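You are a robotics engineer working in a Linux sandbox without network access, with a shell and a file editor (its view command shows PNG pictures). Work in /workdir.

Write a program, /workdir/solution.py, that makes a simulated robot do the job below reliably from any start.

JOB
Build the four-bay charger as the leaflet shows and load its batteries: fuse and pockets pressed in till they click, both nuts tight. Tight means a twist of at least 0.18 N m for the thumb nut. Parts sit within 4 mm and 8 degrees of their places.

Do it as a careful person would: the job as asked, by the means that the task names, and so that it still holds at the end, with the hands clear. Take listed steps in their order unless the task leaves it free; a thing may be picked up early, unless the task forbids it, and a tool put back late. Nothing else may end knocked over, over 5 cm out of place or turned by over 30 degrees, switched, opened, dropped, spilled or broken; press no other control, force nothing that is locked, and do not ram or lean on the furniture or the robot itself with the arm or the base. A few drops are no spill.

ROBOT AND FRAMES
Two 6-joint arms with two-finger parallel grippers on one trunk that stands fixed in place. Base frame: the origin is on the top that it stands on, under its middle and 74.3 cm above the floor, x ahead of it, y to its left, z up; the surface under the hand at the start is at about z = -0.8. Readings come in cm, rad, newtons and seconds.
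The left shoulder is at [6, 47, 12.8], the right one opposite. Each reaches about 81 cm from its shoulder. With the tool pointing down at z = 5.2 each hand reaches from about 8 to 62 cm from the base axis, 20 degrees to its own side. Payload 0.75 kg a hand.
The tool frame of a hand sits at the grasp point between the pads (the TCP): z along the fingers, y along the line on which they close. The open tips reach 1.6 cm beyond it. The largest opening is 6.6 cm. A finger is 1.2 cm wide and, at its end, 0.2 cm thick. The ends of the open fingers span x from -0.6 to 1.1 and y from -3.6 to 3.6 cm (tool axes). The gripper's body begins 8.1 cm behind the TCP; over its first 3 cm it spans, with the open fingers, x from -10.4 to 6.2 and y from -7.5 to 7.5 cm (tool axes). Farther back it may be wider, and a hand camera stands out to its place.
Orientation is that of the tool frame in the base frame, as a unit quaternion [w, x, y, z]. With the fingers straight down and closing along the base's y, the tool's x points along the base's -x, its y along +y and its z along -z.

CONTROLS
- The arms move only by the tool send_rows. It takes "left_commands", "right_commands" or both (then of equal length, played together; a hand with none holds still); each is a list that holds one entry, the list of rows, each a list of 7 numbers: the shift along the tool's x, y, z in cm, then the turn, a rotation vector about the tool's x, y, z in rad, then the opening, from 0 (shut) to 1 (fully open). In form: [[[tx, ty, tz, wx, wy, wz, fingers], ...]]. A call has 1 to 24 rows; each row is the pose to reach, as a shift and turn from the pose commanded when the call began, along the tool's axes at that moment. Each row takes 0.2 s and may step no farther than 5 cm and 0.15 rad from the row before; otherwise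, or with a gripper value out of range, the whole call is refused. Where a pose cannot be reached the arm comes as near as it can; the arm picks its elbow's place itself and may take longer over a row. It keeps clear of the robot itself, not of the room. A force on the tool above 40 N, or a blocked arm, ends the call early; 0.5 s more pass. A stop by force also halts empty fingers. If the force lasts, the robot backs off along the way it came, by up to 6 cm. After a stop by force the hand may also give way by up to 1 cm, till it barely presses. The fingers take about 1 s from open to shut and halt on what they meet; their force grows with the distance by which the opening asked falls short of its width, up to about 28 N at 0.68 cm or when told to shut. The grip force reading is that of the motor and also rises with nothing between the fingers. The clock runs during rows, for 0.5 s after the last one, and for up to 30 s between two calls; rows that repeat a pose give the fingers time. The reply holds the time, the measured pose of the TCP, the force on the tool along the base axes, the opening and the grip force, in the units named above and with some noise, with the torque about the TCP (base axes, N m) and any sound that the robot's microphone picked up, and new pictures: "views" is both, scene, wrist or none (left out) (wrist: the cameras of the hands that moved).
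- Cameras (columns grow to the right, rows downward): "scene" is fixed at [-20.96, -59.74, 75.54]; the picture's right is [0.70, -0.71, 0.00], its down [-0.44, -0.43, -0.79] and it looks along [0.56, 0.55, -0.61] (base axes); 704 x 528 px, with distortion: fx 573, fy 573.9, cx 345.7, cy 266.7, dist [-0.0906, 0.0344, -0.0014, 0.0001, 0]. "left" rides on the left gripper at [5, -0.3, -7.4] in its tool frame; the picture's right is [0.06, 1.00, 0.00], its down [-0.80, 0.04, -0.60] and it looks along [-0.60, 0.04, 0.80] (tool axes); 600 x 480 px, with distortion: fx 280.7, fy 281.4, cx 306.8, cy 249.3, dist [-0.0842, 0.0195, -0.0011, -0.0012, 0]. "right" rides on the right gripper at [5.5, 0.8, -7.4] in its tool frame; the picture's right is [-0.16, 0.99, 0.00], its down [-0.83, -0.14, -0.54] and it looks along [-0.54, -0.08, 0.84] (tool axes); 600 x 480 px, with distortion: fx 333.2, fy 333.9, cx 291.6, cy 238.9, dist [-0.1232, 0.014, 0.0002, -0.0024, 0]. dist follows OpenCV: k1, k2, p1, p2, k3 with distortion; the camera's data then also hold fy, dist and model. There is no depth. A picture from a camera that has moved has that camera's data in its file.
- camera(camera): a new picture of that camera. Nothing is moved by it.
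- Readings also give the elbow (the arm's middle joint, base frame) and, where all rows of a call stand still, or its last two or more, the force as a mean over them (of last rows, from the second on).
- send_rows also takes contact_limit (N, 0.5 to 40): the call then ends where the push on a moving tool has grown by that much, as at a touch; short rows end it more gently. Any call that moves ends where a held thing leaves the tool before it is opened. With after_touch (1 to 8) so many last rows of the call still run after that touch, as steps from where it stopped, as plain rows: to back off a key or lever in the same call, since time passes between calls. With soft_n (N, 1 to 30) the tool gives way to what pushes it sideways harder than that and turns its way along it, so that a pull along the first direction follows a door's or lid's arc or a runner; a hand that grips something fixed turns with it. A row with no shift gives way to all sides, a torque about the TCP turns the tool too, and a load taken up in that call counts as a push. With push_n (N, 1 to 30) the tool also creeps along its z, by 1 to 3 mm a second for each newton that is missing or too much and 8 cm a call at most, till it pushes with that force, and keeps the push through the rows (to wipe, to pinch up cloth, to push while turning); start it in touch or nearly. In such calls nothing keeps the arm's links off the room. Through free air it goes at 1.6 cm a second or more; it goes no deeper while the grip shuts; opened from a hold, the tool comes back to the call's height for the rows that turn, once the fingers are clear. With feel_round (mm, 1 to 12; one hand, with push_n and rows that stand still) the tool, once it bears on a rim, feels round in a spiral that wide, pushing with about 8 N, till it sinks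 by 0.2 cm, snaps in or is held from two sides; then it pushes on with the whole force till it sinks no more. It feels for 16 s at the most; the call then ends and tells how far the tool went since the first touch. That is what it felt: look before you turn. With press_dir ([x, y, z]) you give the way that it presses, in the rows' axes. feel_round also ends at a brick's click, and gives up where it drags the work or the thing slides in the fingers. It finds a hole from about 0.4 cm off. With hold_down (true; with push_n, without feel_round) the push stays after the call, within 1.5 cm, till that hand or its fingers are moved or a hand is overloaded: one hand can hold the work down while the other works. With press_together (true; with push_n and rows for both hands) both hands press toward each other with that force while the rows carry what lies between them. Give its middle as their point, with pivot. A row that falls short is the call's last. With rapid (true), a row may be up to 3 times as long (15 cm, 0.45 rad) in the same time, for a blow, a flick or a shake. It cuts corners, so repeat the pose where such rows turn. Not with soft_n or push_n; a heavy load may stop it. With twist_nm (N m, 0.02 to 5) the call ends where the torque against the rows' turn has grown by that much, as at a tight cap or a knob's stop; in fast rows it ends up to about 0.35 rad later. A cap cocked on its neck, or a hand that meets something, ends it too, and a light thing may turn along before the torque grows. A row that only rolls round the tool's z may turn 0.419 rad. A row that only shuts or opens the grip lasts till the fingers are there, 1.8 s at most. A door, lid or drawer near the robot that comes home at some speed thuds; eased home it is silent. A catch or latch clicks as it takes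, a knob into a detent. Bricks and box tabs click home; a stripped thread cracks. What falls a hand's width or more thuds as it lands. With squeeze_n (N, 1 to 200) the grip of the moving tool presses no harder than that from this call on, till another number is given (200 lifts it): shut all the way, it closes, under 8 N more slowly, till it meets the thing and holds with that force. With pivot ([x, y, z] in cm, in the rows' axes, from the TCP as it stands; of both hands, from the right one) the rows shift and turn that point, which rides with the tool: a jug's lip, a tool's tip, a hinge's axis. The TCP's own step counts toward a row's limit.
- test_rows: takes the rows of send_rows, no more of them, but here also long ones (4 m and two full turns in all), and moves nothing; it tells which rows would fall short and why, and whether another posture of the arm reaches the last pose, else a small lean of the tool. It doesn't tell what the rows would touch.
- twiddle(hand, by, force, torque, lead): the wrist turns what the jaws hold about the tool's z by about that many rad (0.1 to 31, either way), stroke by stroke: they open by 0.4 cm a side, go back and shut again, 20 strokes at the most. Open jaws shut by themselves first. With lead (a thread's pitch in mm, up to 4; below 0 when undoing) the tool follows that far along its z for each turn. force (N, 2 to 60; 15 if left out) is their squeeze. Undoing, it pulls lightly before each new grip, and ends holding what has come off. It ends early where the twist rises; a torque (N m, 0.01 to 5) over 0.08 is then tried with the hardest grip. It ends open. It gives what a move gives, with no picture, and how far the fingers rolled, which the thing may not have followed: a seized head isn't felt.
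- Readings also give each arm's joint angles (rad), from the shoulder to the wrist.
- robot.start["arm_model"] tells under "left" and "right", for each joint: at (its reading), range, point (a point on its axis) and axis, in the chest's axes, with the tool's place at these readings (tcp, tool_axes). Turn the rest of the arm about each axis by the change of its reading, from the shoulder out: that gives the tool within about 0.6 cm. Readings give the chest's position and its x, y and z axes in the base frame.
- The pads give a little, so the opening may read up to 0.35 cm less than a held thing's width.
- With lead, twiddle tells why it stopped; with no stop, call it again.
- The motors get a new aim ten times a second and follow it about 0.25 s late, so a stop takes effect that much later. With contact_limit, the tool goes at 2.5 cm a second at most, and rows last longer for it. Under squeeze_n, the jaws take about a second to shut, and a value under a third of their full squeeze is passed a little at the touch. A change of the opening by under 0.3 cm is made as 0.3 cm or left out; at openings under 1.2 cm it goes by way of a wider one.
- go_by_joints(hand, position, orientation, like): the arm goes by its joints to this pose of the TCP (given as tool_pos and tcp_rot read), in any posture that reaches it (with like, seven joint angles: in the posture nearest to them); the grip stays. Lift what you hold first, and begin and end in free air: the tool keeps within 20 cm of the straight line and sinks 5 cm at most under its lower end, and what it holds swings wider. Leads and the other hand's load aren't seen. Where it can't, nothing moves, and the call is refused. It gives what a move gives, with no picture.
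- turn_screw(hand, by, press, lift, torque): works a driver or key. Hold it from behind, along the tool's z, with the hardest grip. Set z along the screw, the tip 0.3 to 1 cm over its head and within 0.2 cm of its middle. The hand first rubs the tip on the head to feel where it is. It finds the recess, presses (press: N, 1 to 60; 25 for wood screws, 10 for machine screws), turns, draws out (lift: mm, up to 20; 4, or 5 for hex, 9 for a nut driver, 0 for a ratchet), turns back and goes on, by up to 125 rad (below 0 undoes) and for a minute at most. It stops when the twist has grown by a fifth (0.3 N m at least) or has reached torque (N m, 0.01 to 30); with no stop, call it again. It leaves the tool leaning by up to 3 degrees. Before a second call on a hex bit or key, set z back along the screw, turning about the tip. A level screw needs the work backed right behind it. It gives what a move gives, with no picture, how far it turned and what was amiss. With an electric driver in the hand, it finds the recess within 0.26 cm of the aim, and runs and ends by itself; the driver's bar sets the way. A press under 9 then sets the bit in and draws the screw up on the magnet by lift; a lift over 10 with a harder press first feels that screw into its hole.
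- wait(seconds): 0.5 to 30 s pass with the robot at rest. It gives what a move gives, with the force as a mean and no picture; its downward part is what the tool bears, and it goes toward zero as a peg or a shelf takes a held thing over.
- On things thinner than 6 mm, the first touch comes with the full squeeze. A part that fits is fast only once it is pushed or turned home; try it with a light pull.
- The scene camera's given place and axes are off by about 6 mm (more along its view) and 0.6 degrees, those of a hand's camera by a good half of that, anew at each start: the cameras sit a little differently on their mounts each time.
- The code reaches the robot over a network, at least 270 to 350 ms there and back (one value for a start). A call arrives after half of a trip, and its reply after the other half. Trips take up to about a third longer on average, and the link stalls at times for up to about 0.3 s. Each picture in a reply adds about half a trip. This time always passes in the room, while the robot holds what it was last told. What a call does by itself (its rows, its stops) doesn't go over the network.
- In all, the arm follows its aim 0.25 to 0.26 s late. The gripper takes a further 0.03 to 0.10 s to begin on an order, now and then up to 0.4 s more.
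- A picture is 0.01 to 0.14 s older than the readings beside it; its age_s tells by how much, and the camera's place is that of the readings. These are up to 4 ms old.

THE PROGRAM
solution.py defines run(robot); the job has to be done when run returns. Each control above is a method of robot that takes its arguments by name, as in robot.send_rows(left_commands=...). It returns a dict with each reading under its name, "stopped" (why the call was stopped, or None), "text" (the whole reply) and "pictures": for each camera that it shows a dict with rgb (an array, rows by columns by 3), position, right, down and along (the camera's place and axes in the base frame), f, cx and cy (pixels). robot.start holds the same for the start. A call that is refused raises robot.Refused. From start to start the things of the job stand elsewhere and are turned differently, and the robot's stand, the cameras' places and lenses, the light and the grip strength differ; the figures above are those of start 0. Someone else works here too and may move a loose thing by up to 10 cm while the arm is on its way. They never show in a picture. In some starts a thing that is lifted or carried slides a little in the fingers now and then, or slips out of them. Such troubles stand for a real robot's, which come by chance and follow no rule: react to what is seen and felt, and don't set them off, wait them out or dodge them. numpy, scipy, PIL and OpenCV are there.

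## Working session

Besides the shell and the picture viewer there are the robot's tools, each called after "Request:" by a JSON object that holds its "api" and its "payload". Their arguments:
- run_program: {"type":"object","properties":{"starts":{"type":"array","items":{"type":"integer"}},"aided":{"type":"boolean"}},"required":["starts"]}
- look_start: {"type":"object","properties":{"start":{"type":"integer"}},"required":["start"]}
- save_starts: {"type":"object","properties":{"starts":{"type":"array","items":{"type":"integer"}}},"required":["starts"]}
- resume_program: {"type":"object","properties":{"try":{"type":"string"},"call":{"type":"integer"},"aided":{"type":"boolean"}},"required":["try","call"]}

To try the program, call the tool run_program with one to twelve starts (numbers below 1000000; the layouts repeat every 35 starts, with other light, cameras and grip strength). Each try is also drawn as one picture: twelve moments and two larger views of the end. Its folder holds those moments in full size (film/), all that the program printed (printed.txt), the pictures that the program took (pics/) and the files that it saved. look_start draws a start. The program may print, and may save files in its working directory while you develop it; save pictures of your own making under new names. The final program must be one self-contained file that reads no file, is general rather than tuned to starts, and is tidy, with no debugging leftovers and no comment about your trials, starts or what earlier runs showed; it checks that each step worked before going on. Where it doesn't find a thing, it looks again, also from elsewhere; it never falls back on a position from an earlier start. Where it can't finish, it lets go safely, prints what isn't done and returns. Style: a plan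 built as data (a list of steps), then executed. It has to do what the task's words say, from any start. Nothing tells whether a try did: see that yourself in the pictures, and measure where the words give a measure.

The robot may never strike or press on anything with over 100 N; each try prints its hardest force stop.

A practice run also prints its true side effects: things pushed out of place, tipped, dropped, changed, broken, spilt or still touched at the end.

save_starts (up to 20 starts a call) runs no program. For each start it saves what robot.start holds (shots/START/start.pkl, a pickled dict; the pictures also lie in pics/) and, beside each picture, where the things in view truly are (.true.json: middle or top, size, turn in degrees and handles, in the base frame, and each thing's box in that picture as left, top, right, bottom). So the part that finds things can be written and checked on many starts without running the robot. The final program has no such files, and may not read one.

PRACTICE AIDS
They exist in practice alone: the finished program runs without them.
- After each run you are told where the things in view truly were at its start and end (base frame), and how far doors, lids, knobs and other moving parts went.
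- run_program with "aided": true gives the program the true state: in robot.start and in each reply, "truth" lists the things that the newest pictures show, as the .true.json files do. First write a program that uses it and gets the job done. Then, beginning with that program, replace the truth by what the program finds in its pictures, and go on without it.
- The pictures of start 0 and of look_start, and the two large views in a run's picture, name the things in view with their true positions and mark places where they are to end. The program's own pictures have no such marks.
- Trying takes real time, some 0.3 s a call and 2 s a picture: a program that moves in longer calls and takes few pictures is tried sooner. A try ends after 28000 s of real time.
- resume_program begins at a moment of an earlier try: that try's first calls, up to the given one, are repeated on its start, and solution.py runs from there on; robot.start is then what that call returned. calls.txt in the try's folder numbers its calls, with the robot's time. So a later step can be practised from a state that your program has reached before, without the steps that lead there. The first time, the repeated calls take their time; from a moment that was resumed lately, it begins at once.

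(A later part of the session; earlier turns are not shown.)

```bash
cd /workdir && cat src/f_clutter.py src/g_arm.py src/h_views.py
```

```text
# --------------------------------------------------------------------------
# Keeping clear of things
# --------------------------------------------------------------------------

def boxes_at(where, middles, halves, rounding=0.0):
    """Rows of (middle, half sides, rounding, axes) for boxes given in the frame `where`."""
    count = len(middles)
    return np.hstack([carry(where, middles), np.broadcast_to(halves, (count, 3)),
                      np.broadcast_to(rounding, count)[:, None], np.tile(where[:3, :3].ravel(), (count, 1))])


def upright_boxes(where, bulk):
    x, y, length, width, bottom, top = np.array(bulk, float).reshape(-1, 6).T
    return boxes_at(where, np.stack([x, y, (bottom + top) / 2], 1), np.stack([length, width, top - bottom], 1) / 2)


def ball_boxes(balls):
    return boxes_at(np.eye(4), balls[:, :3], 0.0, balls[:, 3])


def placed_balls(where, balls):
    """Balls given in a frame, for one pose of that frame or for many."""
    middles = balls[:, :3] @ np.swapaxes(where[..., :3, :3], -1, -2) + where[..., None, :3, 3]
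    return np.concatenate([middles, np.broadcast_to(balls[:, 3:], (*middles.shape[:-1], 1))], -1)


def ball_gaps(first, second):
    """The least distance between two sets of balls."""
    one, other = first[..., :3], second[..., :3]
    squares = ((one ** 2).sum(-1)[..., :, None] + (other ** 2).sum(-1)[..., None, :]
               - 2 * one @ np.swapaxes(other, -1, -2))
    return (np.sqrt(np.abs(squares)) - first[..., :, None, 3] - second[..., None, :, 3]).min((-1, -2))


class Terrain:
    """Things of unknown shape, as heights over a grid of 1 cm."""

    CELLS = np.stack(np.meshgrid(np.arange(-6.0, 73), np.arange(-80.0, 76), indexing="ij"), -1)

    def __init__(self, heights, floor):
        self.origin = np.append(self.CELLS[0, 0], floor + 0.5)
        self.distances = ndimage.distance_transform_edt(np.arange(45) >= heights[..., None]).astype(np.float32)

    def gaps(self, balls):
        places = (balls[:, :3] - self.origin).T
        return ndimage.map_coordinates(self.distances, places, order=1, mode="nearest") - balls[:, 3]


class Clutter:
    """Rounded boxes and terrain over a level floor."""

    FAR = 3.0

    def __init__(self, boxes, floor=-99.0, terrain=None):
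        self.boxes, self.floor, self.terrain = np.concatenate(boxes).astype(np.float32), floor, terrain
        self.axes = self.boxes[:, 7:].reshape(-1, 3, 3)
        reach = (np.abs(self.axes) @ self.boxes[:, 3:6, None])[..., 0] + self.boxes[:, 6:7] + self.FAR
        self.lows, self.highs = self.boxes[:, :3] - reach, self.boxes[:, :3] + reach

    def gaps(self, balls):
        """Each ball's distance from the nearest surface, up to FAR."""
        flat = balls.reshape(-1, 4).astype(np.float32)
        gaps = np.minimum(flat[:, 2] - flat[:, 3] - self.floor, self.FAR).astype(np.float32)
        if self.terrain:
            gaps = np.minimum(gaps, self.terrain.gaps(flat))
        for first in range(0, len(flat), 20000):
            points, radii = flat[first:first + 20000, :3], flat[first:first + 20000, 3:]
            near = np.ones((len(points), len(self.boxes)), bool)
            for axis in range(3):
                near &= points[:, axis, None] + radii > self.lows[:, axis]
                near &= points[:, axis, None] - radii < self.highs[:, axis]
            ball, which = np.nonzero(near)
            boxes = self.boxes[which, :7]
            beyond = np.abs(np.einsum("ni,nij->nj", points[ball] - boxes[:, :3], self.axes[which])) - boxes[:, 3:6]
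            distance = norm(np.maximum(beyond, 0)) + np.minimum(beyond.max(1), 0)
            np.minimum.at(gaps, first + ball, distance - boxes[:, 6] - radii[ball, 0])
        return gaps.reshape(balls.shape[:-1])


# --------------------------------------------------------------------------
# Moving an arm
# --------------------------------------------------------------------------

class Trouble(Exception):
    """Something did not go as planned."""


LEVERS = np.array([50, 50, 35, 22, 22, 12])


def stride(first, second):
    """About how far (cm) the hand goes between two sets of joint angles."""
    return norm((second - first) * LEVERS)


@dataclass(eq=False)
class View:
    """A hand camera's picture and how its arm stood."""
    picture: Picture
    arm: "Arm"
    angles: np.ndarray
    width: float
    load: float

    def white(self):
        return table_colour(self)

    def window(self):
        return Window(self.arm, self.fingers)

    @property
    def pose(self):
        joints = self.arm.joints
        return joints.chain.tool(joints.true_for(self.angles, self.load)) @ self.arm.camera.local.value

    @property
    def fingers(self):
        return self.arm.fingers_seen(self.width)


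class Arm:
    GIVE = np.array([0.0, 2.8, 2.5, 8.0, 8.0, 0.0]) * 1e-3    # rad by which a motor yields to 1 N m
    LEAD = np.array([2.0, 9.0, 4.0, 2.5, 2.5, 2.0]) * 1e-3    # rad by which an aim must lead to beat friction
    WOBBLE = spread(0.04, 0.08)                               # what the model of the arm leaves unexplained
    BERTH = 2.0                                               # cm kept from everything on the way

    def __init__(self, rig, side):
        start, belief = rig.robot.start, rig.belief
        self.rig, self.side = rig, side
        self.chain = Chain(start["arm_model"][side], np.array(start["chest position"]))
        self.joints = Joints(belief, self.chain)
        self.tool = Frame(belief, self.joints, np.eye(4), self.WOBBLE)
        self.held = None
        self.read(start)
        self.lens = Picture(start["pictures"][side])
        self.mount = inverse(self.chain.tool(self.joints.read)) @ self.lens.read_pose
        self.camera = Frame(belief, self.tool, self.mount, spread((0.35, 0.35, 0.7), 0.4))
        self.opening = self.width
        self.guess_aim()

    # ---- readings

    def stand(self, angles, load):
        moved = stride(angles, self.joints.read)
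        if moved > 0:
            kept = 0.8 * math.exp(-moved / 15)
            self.tool.local.value = nudge(kept * between(np.eye(4), self.tool.local.value))
            self.rig.belief.forget(self.tool.local, (1 - kept ** 2) * self.WOBBLE, kept)
        self.joints.set(angles, load)

    def read(self, reply):
        self.stand(np.array(reply[f"{self.side}_joint angles"])[Chain.MOVING] * self.chain.signs,
                   self.held.kind.mass if self.held else 0.0)
        self.width = reply[f"{self.side}_grip_width"]
        self.force = np.array(reply[f"{self.side}_ft_force"])

    def guess_aim(self):
        """After a call that stopped or steered by itself, the motors' aim is only known roughly."""
        self.aim, self.aim_known = self.aim_for(self.joints.true), False

    def aim_for(self, true):
        """The joint angles to ask for, so that the arm comes to rest at `true`."""
        return self.joints.reading_for(true) - self.GIVE * self.chain.torques(true, self.joints.load)

    def angles_for(self, tool):
        return self.chain.solve(tool @ inverse(self.tool.local.value))

    # ---- shape

    def fingers_seen(self, width):
        """The fingers, in the camera's frame."""
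        return [Body(model, inverse(self.camera.local.value) @ pose(side * width / 2 * Y))
                for side, model in FINGERS.items()]

    def hand_balls(self, width):
        finger = FINGER_BALLS + (0, width / 2, 0, 0)
        return np.vstack([finger, finger * (1, -1, 1, 1), PALM_BALLS, [*carry(self.mount, -Z), 1.9]])

    def limb_balls(self, angles):
        """Balls along the upper arm (4), the forearm (7) and the wrist (2)."""
        elbow, wrist, _, _, tool = self.chain.links(angles)
        shoulder = np.broadcast_to(self.chain.shoulder, elbow.shape)
        middles = np.concatenate([np.linspace(shoulder, elbow, 7, axis=-2)[..., 3:, :],
                                  np.linspace(elbow, wrist, 9, axis=-2)[..., 1:, :],
                                  (wrist + 4.5 * tool[..., :3, 2])[..., None, :]], -2)
        radii = np.array([5.0] * 4 + [3.0] * 3 + [3.8] * 6)[:, None]
        return np.concatenate([middles, np.broadcast_to(radii, (*middles.shape[:-1], 1))], -1)

    def load_balls(self):
        """Points on what the hand holds, in the tool's frame."""
        if not self.held:
            return np.zeros((0, 4))
        return np.pad(carry(self.held.frame.local.value, self.held.kind.shell * self.rig.belief.size), ((0, 0), (0, 1)))

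    def balls(self):
        return np.vstack([placed_balls(self.tool.pose, self.hand_balls(self.width)), self.limb_balls(self.joints.true)])

    def gaps(self, angles, clutter, width=None, loaded=True):
        """For each set of joint angles, the arm's distance from the clutter and from itself."""
        hand = self.hand_balls(max(self.width, self.opening) if width is None else width)
        moved = placed_balls(self.chain.tool(angles), np.vstack([hand, self.load_balls()]) if loaded else hand)
        limbs = self.limb_balls(angles)
        own = ball_gaps(moved[..., 2 * len(FINGER_BALLS):len(hand), :], limbs[..., :10, :])
        return np.minimum(clutter.gaps(np.concatenate([moved, limbs], -2)).min(-1), own)

    # ---- motion

    def call(self, control, **arguments):
        return self.rig.call(control, **arguments)

    def play(self, aims, **options):
        """Sends joint angles as rows; returns the last reply."""
        for first in range(0, len(aims), 24):
            some, origin = aims[first:first + 24], self.chain.tool(self.aim)
            fingers = float(np.clip(self.opening / FULL_OPENING, 0, 1))
            rows = [[*between(origin, tool).tolist(), fingers] for tool in self.chain.tool(np.array(some))]
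            reply = self.call("send_rows", **{f"{self.side}_commands": [rows]}, **options)
            self.aim = some[-1]
            if reply["stopped"] or "push_n" in options:
                self.guess_aim()
                break
        return reply

    def rows_along(self, corners, pace):
        """Joint angles, one set for a row, from the present aim through the corners."""
        aims = [self.aim]
        for corner in corners:
            tools = self.chain.tool(np.linspace(aims[-1], corner, 9))
            steps = 8 * np.array([between(first, second) for first, second in zip(tools, tools[1:])])
            count = int(max(norm(steps[:, :3]).max() / pace, norm(steps[:, 3:]).max() / 0.135)) + 1
            aims += list(np.linspace(aims[-1], corner, count + 1)[1:]) + [corner]
        return aims[1:-1]

    def renew_aim(self):
        """Tells the arm a whole pose again, so that its aim is known."""
        self.aim = self.aim_for(self.joints.true)
        tool = self.chain.tool(self.aim)
        like = np.insert(self.aim * self.chain.signs, 2, 0.0)
        try:
            reply = self.call("go_by_joints", hand=self.side, position=tool[:3, 3].tolist(), like=like.tolist(),
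                              orientation=np.roll(Rotation.from_matrix(tool[:3, :3]).as_quat(), 1).tolist())
            self.aim_known = not reply["stopped"]
        except self.rig.robot.Refused:
            pass

    def route(self, goal, clutter):
        """Corners of a clear way to the goal, from a roadmap whose edges are checked when needed."""
        ends, random = np.array([self.joints.true, goal]), self.rig.random
        allowed = self.gaps(ends, clutter) - 0.15

        def clear(angles):
            needed = np.minimum(self.BERTH, (allowed + 0.08 * stride(angles[:, None], ends)).min(1))
            return self.gaps(angles, clutter) >= needed

        def passable(first, second):
            line = np.linspace(first, second, int(stride(first, second) / 1.5) + 3)
            return clear(line[1::4]).all() and clear(line).all()

        if passable(*ends):
            return [goal]
        for count, scatter in ((40, 1.0), (100, 6.0), (200, 14.0)):
            shares = np.clip(random.uniform(-0.4, 1.4, (count, 1)), 0, 1)
            tools = self.chain.tool(ends[0] + shares * (ends[1] - ends[0]))
            lifts = random.uniform(0.05, 1, (count, 1))
            tools[:, :3, 3] += lifts * (22 * Z + scatter * random.normal(size=(count, 3)))
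            nodes = self.chain.solve(tools)
            nodes[::3, 3:] = (ends[0] + shares * (ends[1] - ends[0]))[::3, 3:]
            nodes[1::3, 3:5] += random.random((len(nodes[1::3]), 1)) * ((0, 1.3) - nodes[1::3, 3:5])
            nodes = np.clip(nodes, self.chain.low + 0.05, self.chain.high - 0.05)
            nodes = np.vstack([ends, nodes[clear(nodes)]])
            lengths, checked = stride(nodes[:, None], nodes) + 3, set()
            for _ in range(150):
                before = dijkstra(lengths, indices=1, return_predecessors=True)[1]
                if before[0] < 0:
                    break
                way = [0]
                while way[-1] != 1:
                    way.append(before[way[-1]])
                for edge in zip(way, way[1:]):
                    if edge not in checked and not passable(*nodes[list(edge)]):
                        lengths[edge] = lengths[edge[::-1]] = 0
                        break
                    checked.add(edge)
                else:
                    return list(nodes[way[1:]])
        raise Trouble(f"the {self.side} arm finds no clear way")

    def travel(self, goal, clutter):
        """Goes round the clutter to the given joint angles."""
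        for corner in self.route(goal, clutter):
            if not self.aim_known and self.gaps(self.joints.true, clutter) > 1.5:
                self.renew_aim()
            rows = self.rows_along([self.aim_for(corner)], 2.5 if self.held else 3.5)
            eased = rows[:-1] + [0.3 * ([self.aim] + rows)[-2] + 0.7 * rows[-1], rows[-1]]
            reply = self.play(eased)
            if reply["stopped"] or stride(self.joints.true, corner) > 5:
                self.guess_aim()
                raise Trouble(f"the {self.side} arm was held up on its way ({reply['stopped']})")

    def glide(self, tool, pace=1.0, **options):
        """Moves the tool straight to a pose, leading each joint by what its friction takes."""
        here = self.tool.pose
        step = between(here, tool)
        count = int(max(norm(step[:3]) / pace, norm(step[3:]) / 0.08)) + 1
        course = self.angles_for(np.array([here @ nudge(step * k / count) for k in range(count + 1)]))
        course = np.clip(np.unwrap(course, axis=0), self.chain.low - 0.02, self.chain.high + 0.02)
        lead, aims = np.clip(self.aim - self.aim_for(course[0]), -3 * self.LEAD, 3 * self.LEAD), []
        for before, angles in zip(course, course[1:]):
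            way = np.sign(angles - before) * (np.abs(angles - course[0]) > 8e-4)
            lead = np.where(way * lead < np.abs(way) * self.LEAD, way * self.LEAD, lead)
            aims.append(self.aim_for(angles) + lead)
        return self.play(self.rows_along(aims[:1], 4.0) + aims[1:], **options)

    def set_opening(self, opening, **options):
        self.opening = opening
        return self.play([self.aim] * 2, **options)

    def look(self):
        picture = Picture(self.call("camera", camera=self.side)["pictures"][self.side])
        return View(picture, self, self.joints.read, self.width, self.joints.load)


class Rig:
    """The robot's two arms and the filter that they share."""

    def __init__(self, robot):
        self.robot, self.belief, self.random = robot, Belief(), np.random.default_rng(0)
        self.arms = [Arm(self, side) for side in ("left", "right")]

    def call(self, control, **arguments):
        reply = getattr(self.robot, control)(**arguments)
        for arm in self.arms:
            if f"{arm.side}_joint angles" in reply:
                arm.read(reply)
        return reply

    def other(self, arm):
        return self.arms[arm is self.arms[0]]


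# --------------------------------------------------------------------------
# Choosing where to look from
# --------------------------------------------------------------------------

def frames_along(directions, rolls):
    """Rotation matrices whose z axes are the given directions."""
    across = unit(np.cross(Y + 1e-6, directions))
    return np.stack([across, np.cross(directions, across), directions], -1) @ spins(2, rolls)


class Window:
    """The part of a hand camera's picture that its fingers leave free."""

    CELL = 6

    def __init__(self, arm, blockers):
        self.lens = arm.lens
        columns, rows = np.meshgrid(*(np.arange(self.CELL / 2, side, self.CELL) for side in self.lens.extent))
        self.rays = self.lens.rays(np.stack([columns, rows], -1))
        free = cast(blockers, self.rays.reshape(-1, 3))[3].reshape(rows.shape) < 0
        self.room = ndimage.distance_transform_edt(np.pad(free, 1))[1:-1, 1:-1].astype(np.float32) * self.CELL

    def margins(self, points):
        """How many pixels inside the free part the points (in the camera's frame) appear."""
        pixels = self.lens.project(points)
        cells = np.clip(pixels // self.CELL, 0, np.array(self.room.shape[::-1]) - 1).astype(int)
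        shown = self.lens.holds(pixels) & (points[..., 2] > 0.5 * norm(points))
        return self.room[cells[..., 1], cells[..., 0]] * shown


def viewpoints(arm, window, targets, distances, slant, clutter, count=1500):
    """Random joint angles, clear of the clutter, at which the camera has one of the targets in view."""
    random = arm.rig.random
    rays = random.choice(window.rays[window.room > 0.5 * window.room.max()], count)
    tilt, bearing = slant * np.sqrt(random.random(count)), random.uniform(0, 2 * math.pi, count)
    away = np.stack([np.sin(tilt) * np.cos(bearing), np.sin(tilt) * np.sin(bearing), np.cos(tilt)], 1)
    cameras = np.tile(np.eye(4), (count, 1, 1))
    cameras[:, :3, :3] = (frames_along(-away, random.uniform(0, 2 * math.pi, count))
                          @ np.swapaxes(frames_along(rays, np.zeros(count)), 1, 2))
    cameras[:, :3, 3] = random.choice(targets, count) + away * random.uniform(*distances, (count, 1))
    angles = arm.chain.solve(cameras @ inverse(arm.camera.local.value))
    angles = angles[(arm.chain.room(angles) > 0.15) & (np.abs(angles[:, 3]) < 1.5)]
    return angles[arm.gaps(angles, clutter) > 2.5]


def in_cameras(arm, angles, points):
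    """The camera's places at the joint angles, and the points in its frames there."""
    cameras = arm.chain.tool(angles) @ arm.camera.local.value
    return cameras[:, :3, 3], (points - cameras[:, None, :3, 3]) @ cameras[:, :3, :3]


def shortest_round(start, stops):
    """The stops in an order that keeps the way short."""
    way = [start, *stops]
    for _ in range(3):
        for first, last in itertools.combinations(range(1, len(way)), 2):
            other = way[:first] + way[first:last + 1][::-1] + way[last + 1:]
            way = min(way, other, key=lambda order: stride(np.array(order[:-1]), np.array(order[1:])).sum())
    return way[1:]


def covering_views(arm, window, points, distances, clutter, count):
    """Joint angles from which the points are seen from near by and from several sides."""
    angles = viewpoints(arm, window, points, distances, 40 * DEG, clutter, 2500)
    eyes, seen = in_cameras(arm, angles, points)
    sides = unit(eyes[:, None] - points)
    worth = (window.margins(seen) > 20) * np.minimum(distances[0] * 1.2 / norm(seen), 1) ** 2 * sides[..., 2] ** 2
    novelty, covered, chosen = np.ones_like(worth), np.zeros(len(points)), []
    for _ in range(min(count, len(angles))):
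        best = np.argmax((worth * novelty) @ 0.4 ** covered)
        covered += worth[best] * novelty[best]
        novelty = np.where(worth[best] > 0.3, np.minimum(novelty, norm(sides - sides[best]) / 0.5), novelty)
        chosen.append(angles[best])
    return shortest_round(arm.joints.true, chosen)
```

```bash
cd /workdir && cat src/i_detect.py src/j_world.py
```

```text
# --------------------------------------------------------------------------
# Finding things in a set of views
# --------------------------------------------------------------------------

BENCH = np.array([[-6.0, -60.0], [72.0, 70.0]])    # corners of the area that the arms can work in


def tones(colours):
    """Lightness and two hues of colours given as multiples of the table's."""
    red, green, blue = np.moveaxis(colours, -1, 0)
    light = (red + green + blue) / 3
    return np.stack([1.6 * (light - 1) / (light + 1), 2 * (red - green) / (light + 0.3),
                     (red + green - 2 * blue) / (light + 0.3)], -1).astype(np.float32)


def table_colour(view):
    """The commonest colour where the view shows the bench."""
    rays = view.window.rays[view.window.room > 0]
    eye, down = view.pose[:3, 3], rays @ view.pose[:3, :3].T
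    spots = eye[:2] + down[:, :2] * eye[2] / np.maximum(-down[:, 2:], 1e-3)
    inside = ((spots > (8, -55)) & (spots < (55, 55))).all(1)
    colours = view.picture.colours(view.picture.project(rays[inside] if inside.sum() > 200 else rays))
    light = colours.mean(1)
    return np.median(colours[light >= 0.6 * np.percentile(light, 85)], axis=0) + 1


def view_tones(view, pixels, blur=0.7):
    return tones(view.picture.colours(pixels, blur) / view.white)


def grain(sharp, soft):
    """Tones in which fine contrast takes the place of lightness."""
    return np.concatenate([np.minimum(3 * np.abs(sharp - soft)[..., :1], 0.4), sharp[..., 1:]], -1)


def top_view(views, corners, height, cell, grainy=False):
    """The views laid over each other on a level plane: what lies at that height comes out sharp."""
    xs, ys = (np.arange(low, high, cell, dtype=np.float32) for low, high in np.transpose(corners))
    points = np.stack([*np.meshgrid(xs, ys), np.full((len(ys), len(xs)), height, np.float32)], -1)
    total, weights = np.zeros(points.shape, np.float32), np.full(points.shape[:2], 1e-4, np.float32)
    for view in views:
        seen = carry(inverse(view.pose).astype(np.float32), points)
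        far = norm(seen)
        steep = (view.pose[2, 3] - height) / far
        near = (steep > 0.55) & (seen[..., 2] > 0.55 * far)
        weight = np.minimum(view.window.margins(seen[near]) / 20, 1) ** 2 * (25 * steep[near] / far[near]) ** 2
        pixels = view.picture.project(seen[near])
        found = view_tones(view, pixels, 0.7 if grainy else 4 * cell)
        total[near] += weight[:, None] * (grain(found, view_tones(view, pixels, 2.0)) if grainy else found)
        weights[near] += weight
    shown = (ndimage.find_objects((weights > 1e-3).astype(int)) or [np.s_[:1, :1]])[0]
    return points[shown], cv2.GaussianBlur(total[shown] / weights[shown][..., None], (0, 0), 0.7)


class Rest:
    """One way in which a kind of thing can lie on a level floor, with its look from above."""

    def __init__(self, kind, turn=(0, 0, 0), floor=0.0, focus=None, cell=0.25, grainy=False):
        self.kind, self.cell, self.grainy = kind, cell, grainy
        corners = kind.model.corners @ rot(turn).T
        low, high = corners.min(0), corners.max(0)
        self.pose = pose([*-(low + high)[:2] / 2, floor - low[2]], rot(turn))
        self.half = (high - low)[:2] / 2
        self.focus = floor + (high[2] - low[2] if focus is None else focus)
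        upright = abs(self.pose[2, 2]) > 0.9
        period = 2 * math.pi / (len(kind.twins) if upright else 1)
        count = 1 if upright and kind.round else int(period * max(norm(self.half) / cell / 2.5, 4))
        self.yaws = np.arange(count) * period / count

    def pattern(self):
        """What `top_view` shows of the thing (three layers), and where that counts (the fourth)."""
        reach = int((norm(self.half) + 1) / self.cell)
        steps = (np.arange(4 * reach + 2) / 2 - reach - 0.25) * self.cell
        points = np.stack([*np.meshgrid(steps, steps), np.full((len(steps),) * 2, self.focus)], -1)
        layers = []
        for bearing in np.arange(8) * math.pi / 4:
            eye = rot(Z * bearing) @ (35, 0, 60)
            colours = cast([Body(self.kind.look, shifted(self.pose, -eye))], unit(points - eye).reshape(-1, 3))[1]
            found = tones(colours / TABLE).reshape(points.shape)
            layers.append(grain(found, cv2.GaussianBlur(found, (0, 0), 1.3)) if self.grainy else found)
        counts = (np.abs(points[..., :2]) < self.half + 0.8).all(-1)
        blurred = cv2.GaussianBlur(np.mean(layers, 0), (0, 0), 1.6)
        return cv2.resize(np.dstack([blurred, counts]), None, fx=0.5, fy=0.5, interpolation=cv2.INTER_AREA)

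    def candidates(self, views, corners, floor, size, count):
        """The poses at which the views look most like the thing, with their likeness."""
        points, picture = top_view(views, corners, floor + self.focus * size, self.cell * size, self.grainy)
        light, power = picture[..., 0].copy(), (picture ** 2).sum(2)
        side, scores = len(self.pattern), []
        layers = [k for k in range(3) if np.ptp(self.pattern[..., k]) > 0.1]
        for yaw in self.yaws:
            spun = cv2.warpAffine(self.pattern, cv2.getRotationMatrix2D((side // 2,) * 2, -yaw / DEG, 1), (side, side))
            wanted, weight = spun[..., :3], spun[..., 3] / spun[..., 3].sum()
            wanted[..., 0] -= (wanted[..., 0] * weight).sum()
            common = sum(cv2.filter2D(picture[..., k], -1, wanted[..., k] * weight) for k in layers)
            found = cv2.filter2D(power, -1, weight) - cv2.filter2D(light, -1, weight) ** 2
            own = ((wanted ** 2).sum(2) * weight).sum()
            scores.append(common / np.sqrt(own * (np.abs(found) + 0.1 * own)))
        best, yaws = np.max(scores, 0), self.yaws[np.argmax(scores, 0)]
        peaks = np.argwhere(best == ndimage.maximum_filter(best, 7))
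        peaks = peaks[np.argsort(-best[tuple(peaks.T)])[:count]]
        local = pose(self.pose[:3, 3] * size, self.pose[:3, :3])
        return [(float(best[i, j]), pose([*points[i, j, :2], floor], rot(Z * yaws[i, j])) @ local) for i, j in peaks]


USUAL_RESTS = {
    CHASSIS: Rest(CHASSIS, focus=1.1, cell=0.5), COVER: Rest(COVER, focus=COVER_TOP, cell=0.6),
    PACK_RACK: Rest(PACK_RACK, focus=4.0, cell=0.4), CARD_RACK: Rest(CARD_RACK, focus=RACK_FLOOR, cell=0.4),
    PACK: Rest(PACK, floor=RACK_FLOOR, focus=6.7), CARD: Rest(CARD, floor=RACK_FLOOR, focus=3.6),
    SUPPLY: Rest(SUPPLY, cell=0.3, grainy=True), POCKET: Rest(POCKET, QUARTER * X, focus=1.5), FAN: Rest(FAN, focus=3.0),
    CAPACITOR: Rest(CAPACITOR), FUSE: Rest(FUSE, QUARTER * Y), NUT: Rest(NUT, cell=0.2), HOLDER: Rest(HOLDER, focus=1.0),
}


def nearby(body, bodies):
    """Those of the bodies (all in a camera's frame) that overlap the first one in the picture."""
    def extent(one):
        return math.asin(min(one.radius / norm(one.middle), 1)) + 2 * (one.radius > norm(one.middle))
    return [other for other in bodies if angle(body.middle, other.middle) < extent(body) + extent(other)]


def colour_match(view, body, others):
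    """How well (0 to 1) the picture has the body's colours, and what share of the body it shows."""
    pixels = view.picture.project(body.points(body.model.corners))
    pixels = np.stack(np.meshgrid(*np.linspace(pixels.min(0), pixels.max(0), 30).T), -1).reshape(-1, 2)
    rays = view.picture.rays(pixels)
    far, colours, _, owner = cast([body], rays, view.picture.up)
    shown = (owner == 0) & view.picture.holds(pixels) & (cast(others, rays)[0] > far)
    if not shown.any():
        return 0.0, 0.0
    wanted, found = tones(colours[shown] / TABLE), view_tones(view, pixels[shown])
    hue = norm(wanted[:, 1:])
    misses = ((wanted - found)[:, 0] / 0.45) ** 2 + (norm((wanted - found)[:, 1:]) / (0.12 + 0.45 * hue)) ** 2
    return float(np.average(np.exp(-0.5 * misses), weights=0.2 + hue)), shown.sum() / (owner == 0).sum()


def knurled(picture, nut):
    """Whether the rim shows the scallops of a thumb nut."""
    turns = np.arange(180) * 2 * math.pi / 180
    rims = np.array([[(r * math.cos(a), r * math.sin(a), NUT.model.high[2]) for a in turns] for r in (1.08, 1.15, 1.22)])
    waves = np.abs(np.fft.rfft(picture.colours(picture.project(nut.points(rims))).mean((0, 2))))
    return waves[NUT_SCALLOPS] > 2.2 * np.median(waves[NUT_SCALLOPS - 4:NUT_SCALLOPS + 5])


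@dataclass(eq=False)
class Find:
    """A pose at which a kind of thing may lie, and how well (0 to 1) its edges and colours agree with the views."""
    kind: Kind
    pose: np.ndarray
    score: float = 0.0


def witnesses(body, views, bodies, count):
    """The views that show a body best, each with what else stands about it."""
    ranked = []
    for view in views:
        seen = body.seen_from(view.pose)
        if view.window.margins(seen.middle) > 0:
            others = view.fingers + nearby(seen, [other.seen_from(view.pose) for other in bodies])
            share = colour_match(view, seen, others)[1]
            if share > 0.3:
                ranked.append((share / norm(seen.middle), view, others))
    return [entry[1:] for entry in sorted(ranked, key=lambda entry: -entry[0])[:count]]


def examine(kind, where, size, witnessed):
    """Fits a thing that rests on a level floor to a few views, and scores it by the better half of them."""
    level = adjoint(pose(turn=where[:3, :3].T))
    doubt = level @ spread((0.3, 0.3, 0.06), (0.5, 0.5, min(25 / kind.model.radius, 8))) @ level.T
    slack, marks = np.pad(spread(0.07, 0.15), (0, 1)), [0.0]
    for view, others in witnessed:
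        guess = Body(kind.look, where, size).seen_from(view.pose)
        result = fit(view.picture, guess, np.pad(doubt, (0, 1)) + slack, others, 200)
        if result.match > 0.35:
            information, gradient = result.told(guess, slack)
            doubt = np.linalg.inv(np.linalg.inv(doubt) + information[:6, :6])
            where = where @ nudge(doubt @ gradient[:6])
            doubt *= 2
    for view, others in witnessed:
        result = fit(view.picture, Body(kind.look, where, size).seen_from(view.pose), slack, others, 200)
        mark = result.match * math.sqrt(colour_match(view, result.body, others)[0])
        marks.append(mark / 3 if kind is NUT and not knurled(view.picture, result.body) else mark)
    return Find(kind, where, float(np.mean(sorted(marks)[-max(len(marks) // 2, 2):])))


def half_turned(kind, where, size):
    """The pose of a thing turned about the vertical through its middle."""
    middle = pose(carry(where, kind.model.middle * size))
    return middle @ turned(math.pi * Z) @ inverse(middle) @ where


def bare_table(view):
    """Which pixels of a view, at a third of its size, belong to wide and even patches of the table's colour."""
    small = cv2.resize(smoothed(view.picture, 1.0), None, fx=1 / 3, fy=1 / 3, interpolation=cv2.INTER_AREA)
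    found = tones(small / view.white)
    slope = np.hypot(*(norm(change) for change in np.gradient(found, axis=(0, 1))))
    patches = ndimage.label((slope < 0.025) & (np.abs(found[..., 0] + 0.07) < 0.25) & (norm(found[..., 1:]) < 0.12))[0]
    return (patches > 0) & (np.bincount(patches.ravel())[patches] > 0.02 * patches.size)


def carve(views, bodies, cells, floor, levels=30):
    """How high (cm) unknown things may stand on the cells: no higher than where the table is seen past them."""
    points = np.concatenate(np.broadcast_arrays(cells[..., None, :1], cells[..., None, 1:],
                                                floor + 0.5 + np.arange(levels)[:, None]), -1).astype(np.float32)
    looks, clears = np.zeros(points.shape[:-1]), np.zeros(points.shape[:-1])
    for view in views:
        bare, picture = bare_table(view), view.picture
        far = cast([body.seen_from(view.pose) for body in bodies], view.window.rays.reshape(-1, 3))[0]
        far = ndimage.minimum_filter(far.reshape(view.window.room.shape), 3)
        far = cv2.resize(far, bare.shape[::-1], interpolation=cv2.INTER_NEAREST)
        room = 3 * ndimage.distance_transform_edt(bare | (far < 500))
        seen = carry(inverse(view.pose).astype(np.float32), points)
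        shown = view.window.margins(seen) > 12
        column, row = (picture.project(seen[shown]) / 3).astype(int).T
        distance = norm(seen[shown])
        passed = distance < np.where(bare, 1e3, far)[row, column] + 1
        looks[shown] += passed
        clears[shown] += passed & (room[row, column] * distance > 0.5 * picture.focal[0])
    return np.cumprod(clears <= 0.2 * looks, -1).sum(-1)


# --------------------------------------------------------------------------
# The things on the bench
# --------------------------------------------------------------------------

class Thing:
    def __init__(self, kind, belief):
        self.kind, self.belief, self.found, self.seat = kind, belief, False, None
        self.frame = Frame(belief, belief.table, np.eye(4), np.zeros((6, 6)))

    @property
    def pose(self):
        return self.frame.pose

    @property
    def body(self):
        return Body(self.kind.model, self.pose, self.belief.size)

    @property
    def boxes(self):
        return boxes_at(self.pose, self.kind.middles * self.belief.size, self.kind.halves * self.belief.size)


class World:
    KIT = {CHASSIS: 1, COVER: 1, PACK: 4, PACK_RACK: 1, CARD: 4, CARD_RACK: 1, SUPPLY: 1, POCKET: 4, FAN: 1,
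           CAPACITOR: 1, FUSE: 1, NUT: 2, HOLDER: 1}

    def __init__(self, rig):
        self.rig, self.belief = rig, rig.belief
        self.things = [Thing(kind, self.belief) for kind, count in self.KIT.items() for _ in range(count)]
        self.chassis, self.cover = self.things[:2]
        self.terrain = None
        self.feet = np.vstack([upright_boxes(np.eye(4), TRUNK)]
                              + [upright_boxes(pose(arm.chain.shoulder * (1, 1, 0)), ARM_FOOT) for arm in rig.arms])

    @property
    def floor(self):
        return self.belief.table.pose[2, 3]

    def bodies(self, *but):
        return [thing.body for thing in self.things if thing.found and thing not in but]

    def clutter(self, arm=None, but=None):
        """What is in the way; with an arm given, the other arm too.  Before the bench is mapped, all that is low."""
        boxes = [self.feet] + ([ball_boxes(self.rig.other(arm).balls())] if arm else [])
        if not self.terrain:
            return Clutter(boxes + [upright_boxes(np.eye(4), UNMAPPED)], 10.0)
        boxes += [thing.boxes for thing in self.things if thing.found and thing is not but]
        return Clutter(boxes, self.floor, self.terrain)

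    def map_terrain(self, views):
        """Maps what is neither a known thing nor the robot.  What reaches to the back is a leaning leaflet."""
        cells = Terrain.CELLS
        heights = carve(views, self.bodies(), cells, self.floor) - 1.5
        solid = ndimage.median_filter(heights, 3) > 3
        behind = np.cumsum(np.cumprod(solid[::-1], 0)[::-1], 0) * (np.abs(cells[..., 1]) < 58)
        heights = np.where(behind > 0, np.minimum(heights, behind / math.tan(LEAFLET_LEAN)), heights)
        ground = np.concatenate([cells, np.full_like(cells, (self.floor + 0.5, 0))], -1)
        known = Clutter([thing.boxes for thing in self.things if thing.found]).gaps(ground)
        heights[(known < np.where(behind > 0, 1.0, 1.8)) | (heights < 1)] = 0
        heights[(Clutter([self.feet]).gaps(ground) < 2.5) | ((cells[..., 0] < 18) & (heights > 12))] = 0
        heights[-1] = 40
        self.terrain = Terrain(heights, self.floor)

    def sight(self, view, thing, least=0.5, fewest=25):
        """Fits a thing to a view; the filter learns from the fit if it is good.  Returns the fit or None."""
        belief, arm = self.belief, view.arm
        relative, jacobian = belief.relation(arm.camera, thing.frame)
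        jacobian = np.vstack([jacobian, np.eye(1, Belief.ROOM)])
        guess, radius = Body(thing.kind.model, relative, belief.size), thing.kind.model.radius
        others = view.fingers + nearby(guess, [body.seen_from(arm.camera.pose) for body in self.bodies(thing)])
        slack = np.diag([0.012] * 3 + [0.012 / radius] * 3 + [0.025 / radius]) ** 2
        result = fit(view.picture, guess, 2 * jacobian @ belief.covariance @ jacobian.T + slack, others)
        if result.match < least or result.points < fewest:
            return None
        belief.learn(jacobian, *result.told(guess, slack))
        return result

    def calibrate(self, views):
        """Learns the errors of the arms from those of the views that show the chassis."""
        stands = [(arm.joints.read, arm.joints.load) for arm in self.rig.arms]
        corners = self.chassis.body.points(CHASSIS.middles)
        shares = [np.mean(view.window.margins(carry(inverse(view.pose), corners)) > 0) for view in views]
        waiting, used = [views[k] for k in np.argsort(shares)[::-1] if shares[k] > 0.4], []
        for view in waiting * 2:
            view.arm.stand(view.angles, view.load)
            if view not in used and self.sight(view, self.chassis, 0.58, 150):
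                used.append(view)
        for arm, stand in zip(self.rig.arms, stands):
            arm.stand(*stand)
        return used

    def spot_chassis(self, views):
        """Finds the chassis before the arms are calibrated, in one view at a time."""
        middle = np.array([[28.0, y, 0.0] for y in (-10, 0, 10, 20)])
        for view in sorted(views, key=lambda one: -one.window.margins(carry(inverse(one.pose), middle)).sum()):
            for likeness, where in USUAL_RESTS[CHASSIS].candidates([view], BENCH, self.floor, self.belief.size, 1):
                guess = Body(CHASSIS.model, where, self.belief.size).seen_from(view.pose)
                if likeness > 0.45 and fit(view.picture, guess, np.pad(spread(1.2, 3), (0, 1)), view.fingers).match > 0.6:
                    self.chassis.frame.put(self.belief.table, where, spread((2, 2, 0), (0, 0, 4)))
                    self.chassis.found = True
                    return
        raise Trouble("the chassis is not to be seen")

    def missing(self, kind):
        return [thing for thing in self.things if thing.kind is kind and not thing.found]

    def taken(self, kind, where):
        """Whether a thing at that pose would stand in something else."""
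        boxes = [self.feet] + [thing.boxes for thing in self.things if thing.found and thing.kind not in RACKS.get(kind, ())]
        core = carry(where, (0.6 * kind.shell + 0.4 * kind.model.middle) * self.belief.size)
        return Clutter(boxes).gaps(np.pad(core, ((0, 0), (0, 1)))).min() < 0

    def guesses(self, rest, views, corners):
        """Poses worth trying for a thing: the places in its rack, then what looks like it from above."""
        size = self.belief.size
        if rest.kind in RACKS and rest is USUAL_RESTS[rest.kind]:
            kind, pitch = RACKS[rest.kind]
            for rack in self.present(kind):
                for slot in (*SLOTS, -1, 0, 1):
                    yield rack.pose @ pose(np.array([slot * pitch, 0, RACK_FLOOR]) * size, rot(Z * QUARTER * (kind is PACK_RACK)))
        for _, where in rest.candidates(views, corners, self.floor, size, 200):
            yield where

    def present(self, kind):
        return [thing for thing in self.things if thing.kind is kind and thing.found]

    def search(self, rests, views, corners, most=10):
        """Looks in the views for the missing things that may lie in those ways."""
        size, finds = self.belief.size, []
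        for rest in rests:
            kind, wanted, tried = rest.kind, len(self.missing(rest.kind)), []
            for where in self.guesses(rest, views, corners) if wanted else ():
                if sum(find.score > SURE for find in tried) >= wanted or len(tried) >= wanted + most:
                    break
                spot = carry(where, kind.model.middle * size)
                if self.taken(kind, where) or any(norm(spot - carry(find.pose, kind.model.middle * size)) < 1.5
                                                  for find in tried if find.score > SURE):
                    continue
                witnessed = witnesses(Body(kind.model, where, size), views, self.bodies(), 5)
                find = examine(kind, where, size, witnessed)
                if find.score > DOUBTFUL / 2 and rest.yaws[-1] > math.pi:
                    other = examine(kind, half_turned(kind, find.pose, size), size, witnessed)
                    find = max(find, other, key=lambda one: one.score)
                tried.append(find)
            finds += tried
        for find in sorted(finds, key=lambda one: -one.score):
            if find.score > DOUBTFUL and not self.taken(find.kind, find.pose):
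                for thing in self.missing(find.kind)[:1]:
                    thing.frame.put(self.belief.table, find.pose, spread((0.25, 0.25, 0.1), (0.5, 0.5, 3)))
                    thing.found = True
        return finds


LEAFLET_LEAN = 30 * DEG
UNMAPPED = [(80, 0, 60, 300, 0, 34), (90, 0, 50, 300, 0, 200), (35, -90, 70, 56, 0, 24)]
SURE, DOUBTFUL = 0.47, 0.35
RACKS = {CARD: (CARD_RACK, 3.6), PACK: (PACK_RACK, 4.6)}
```

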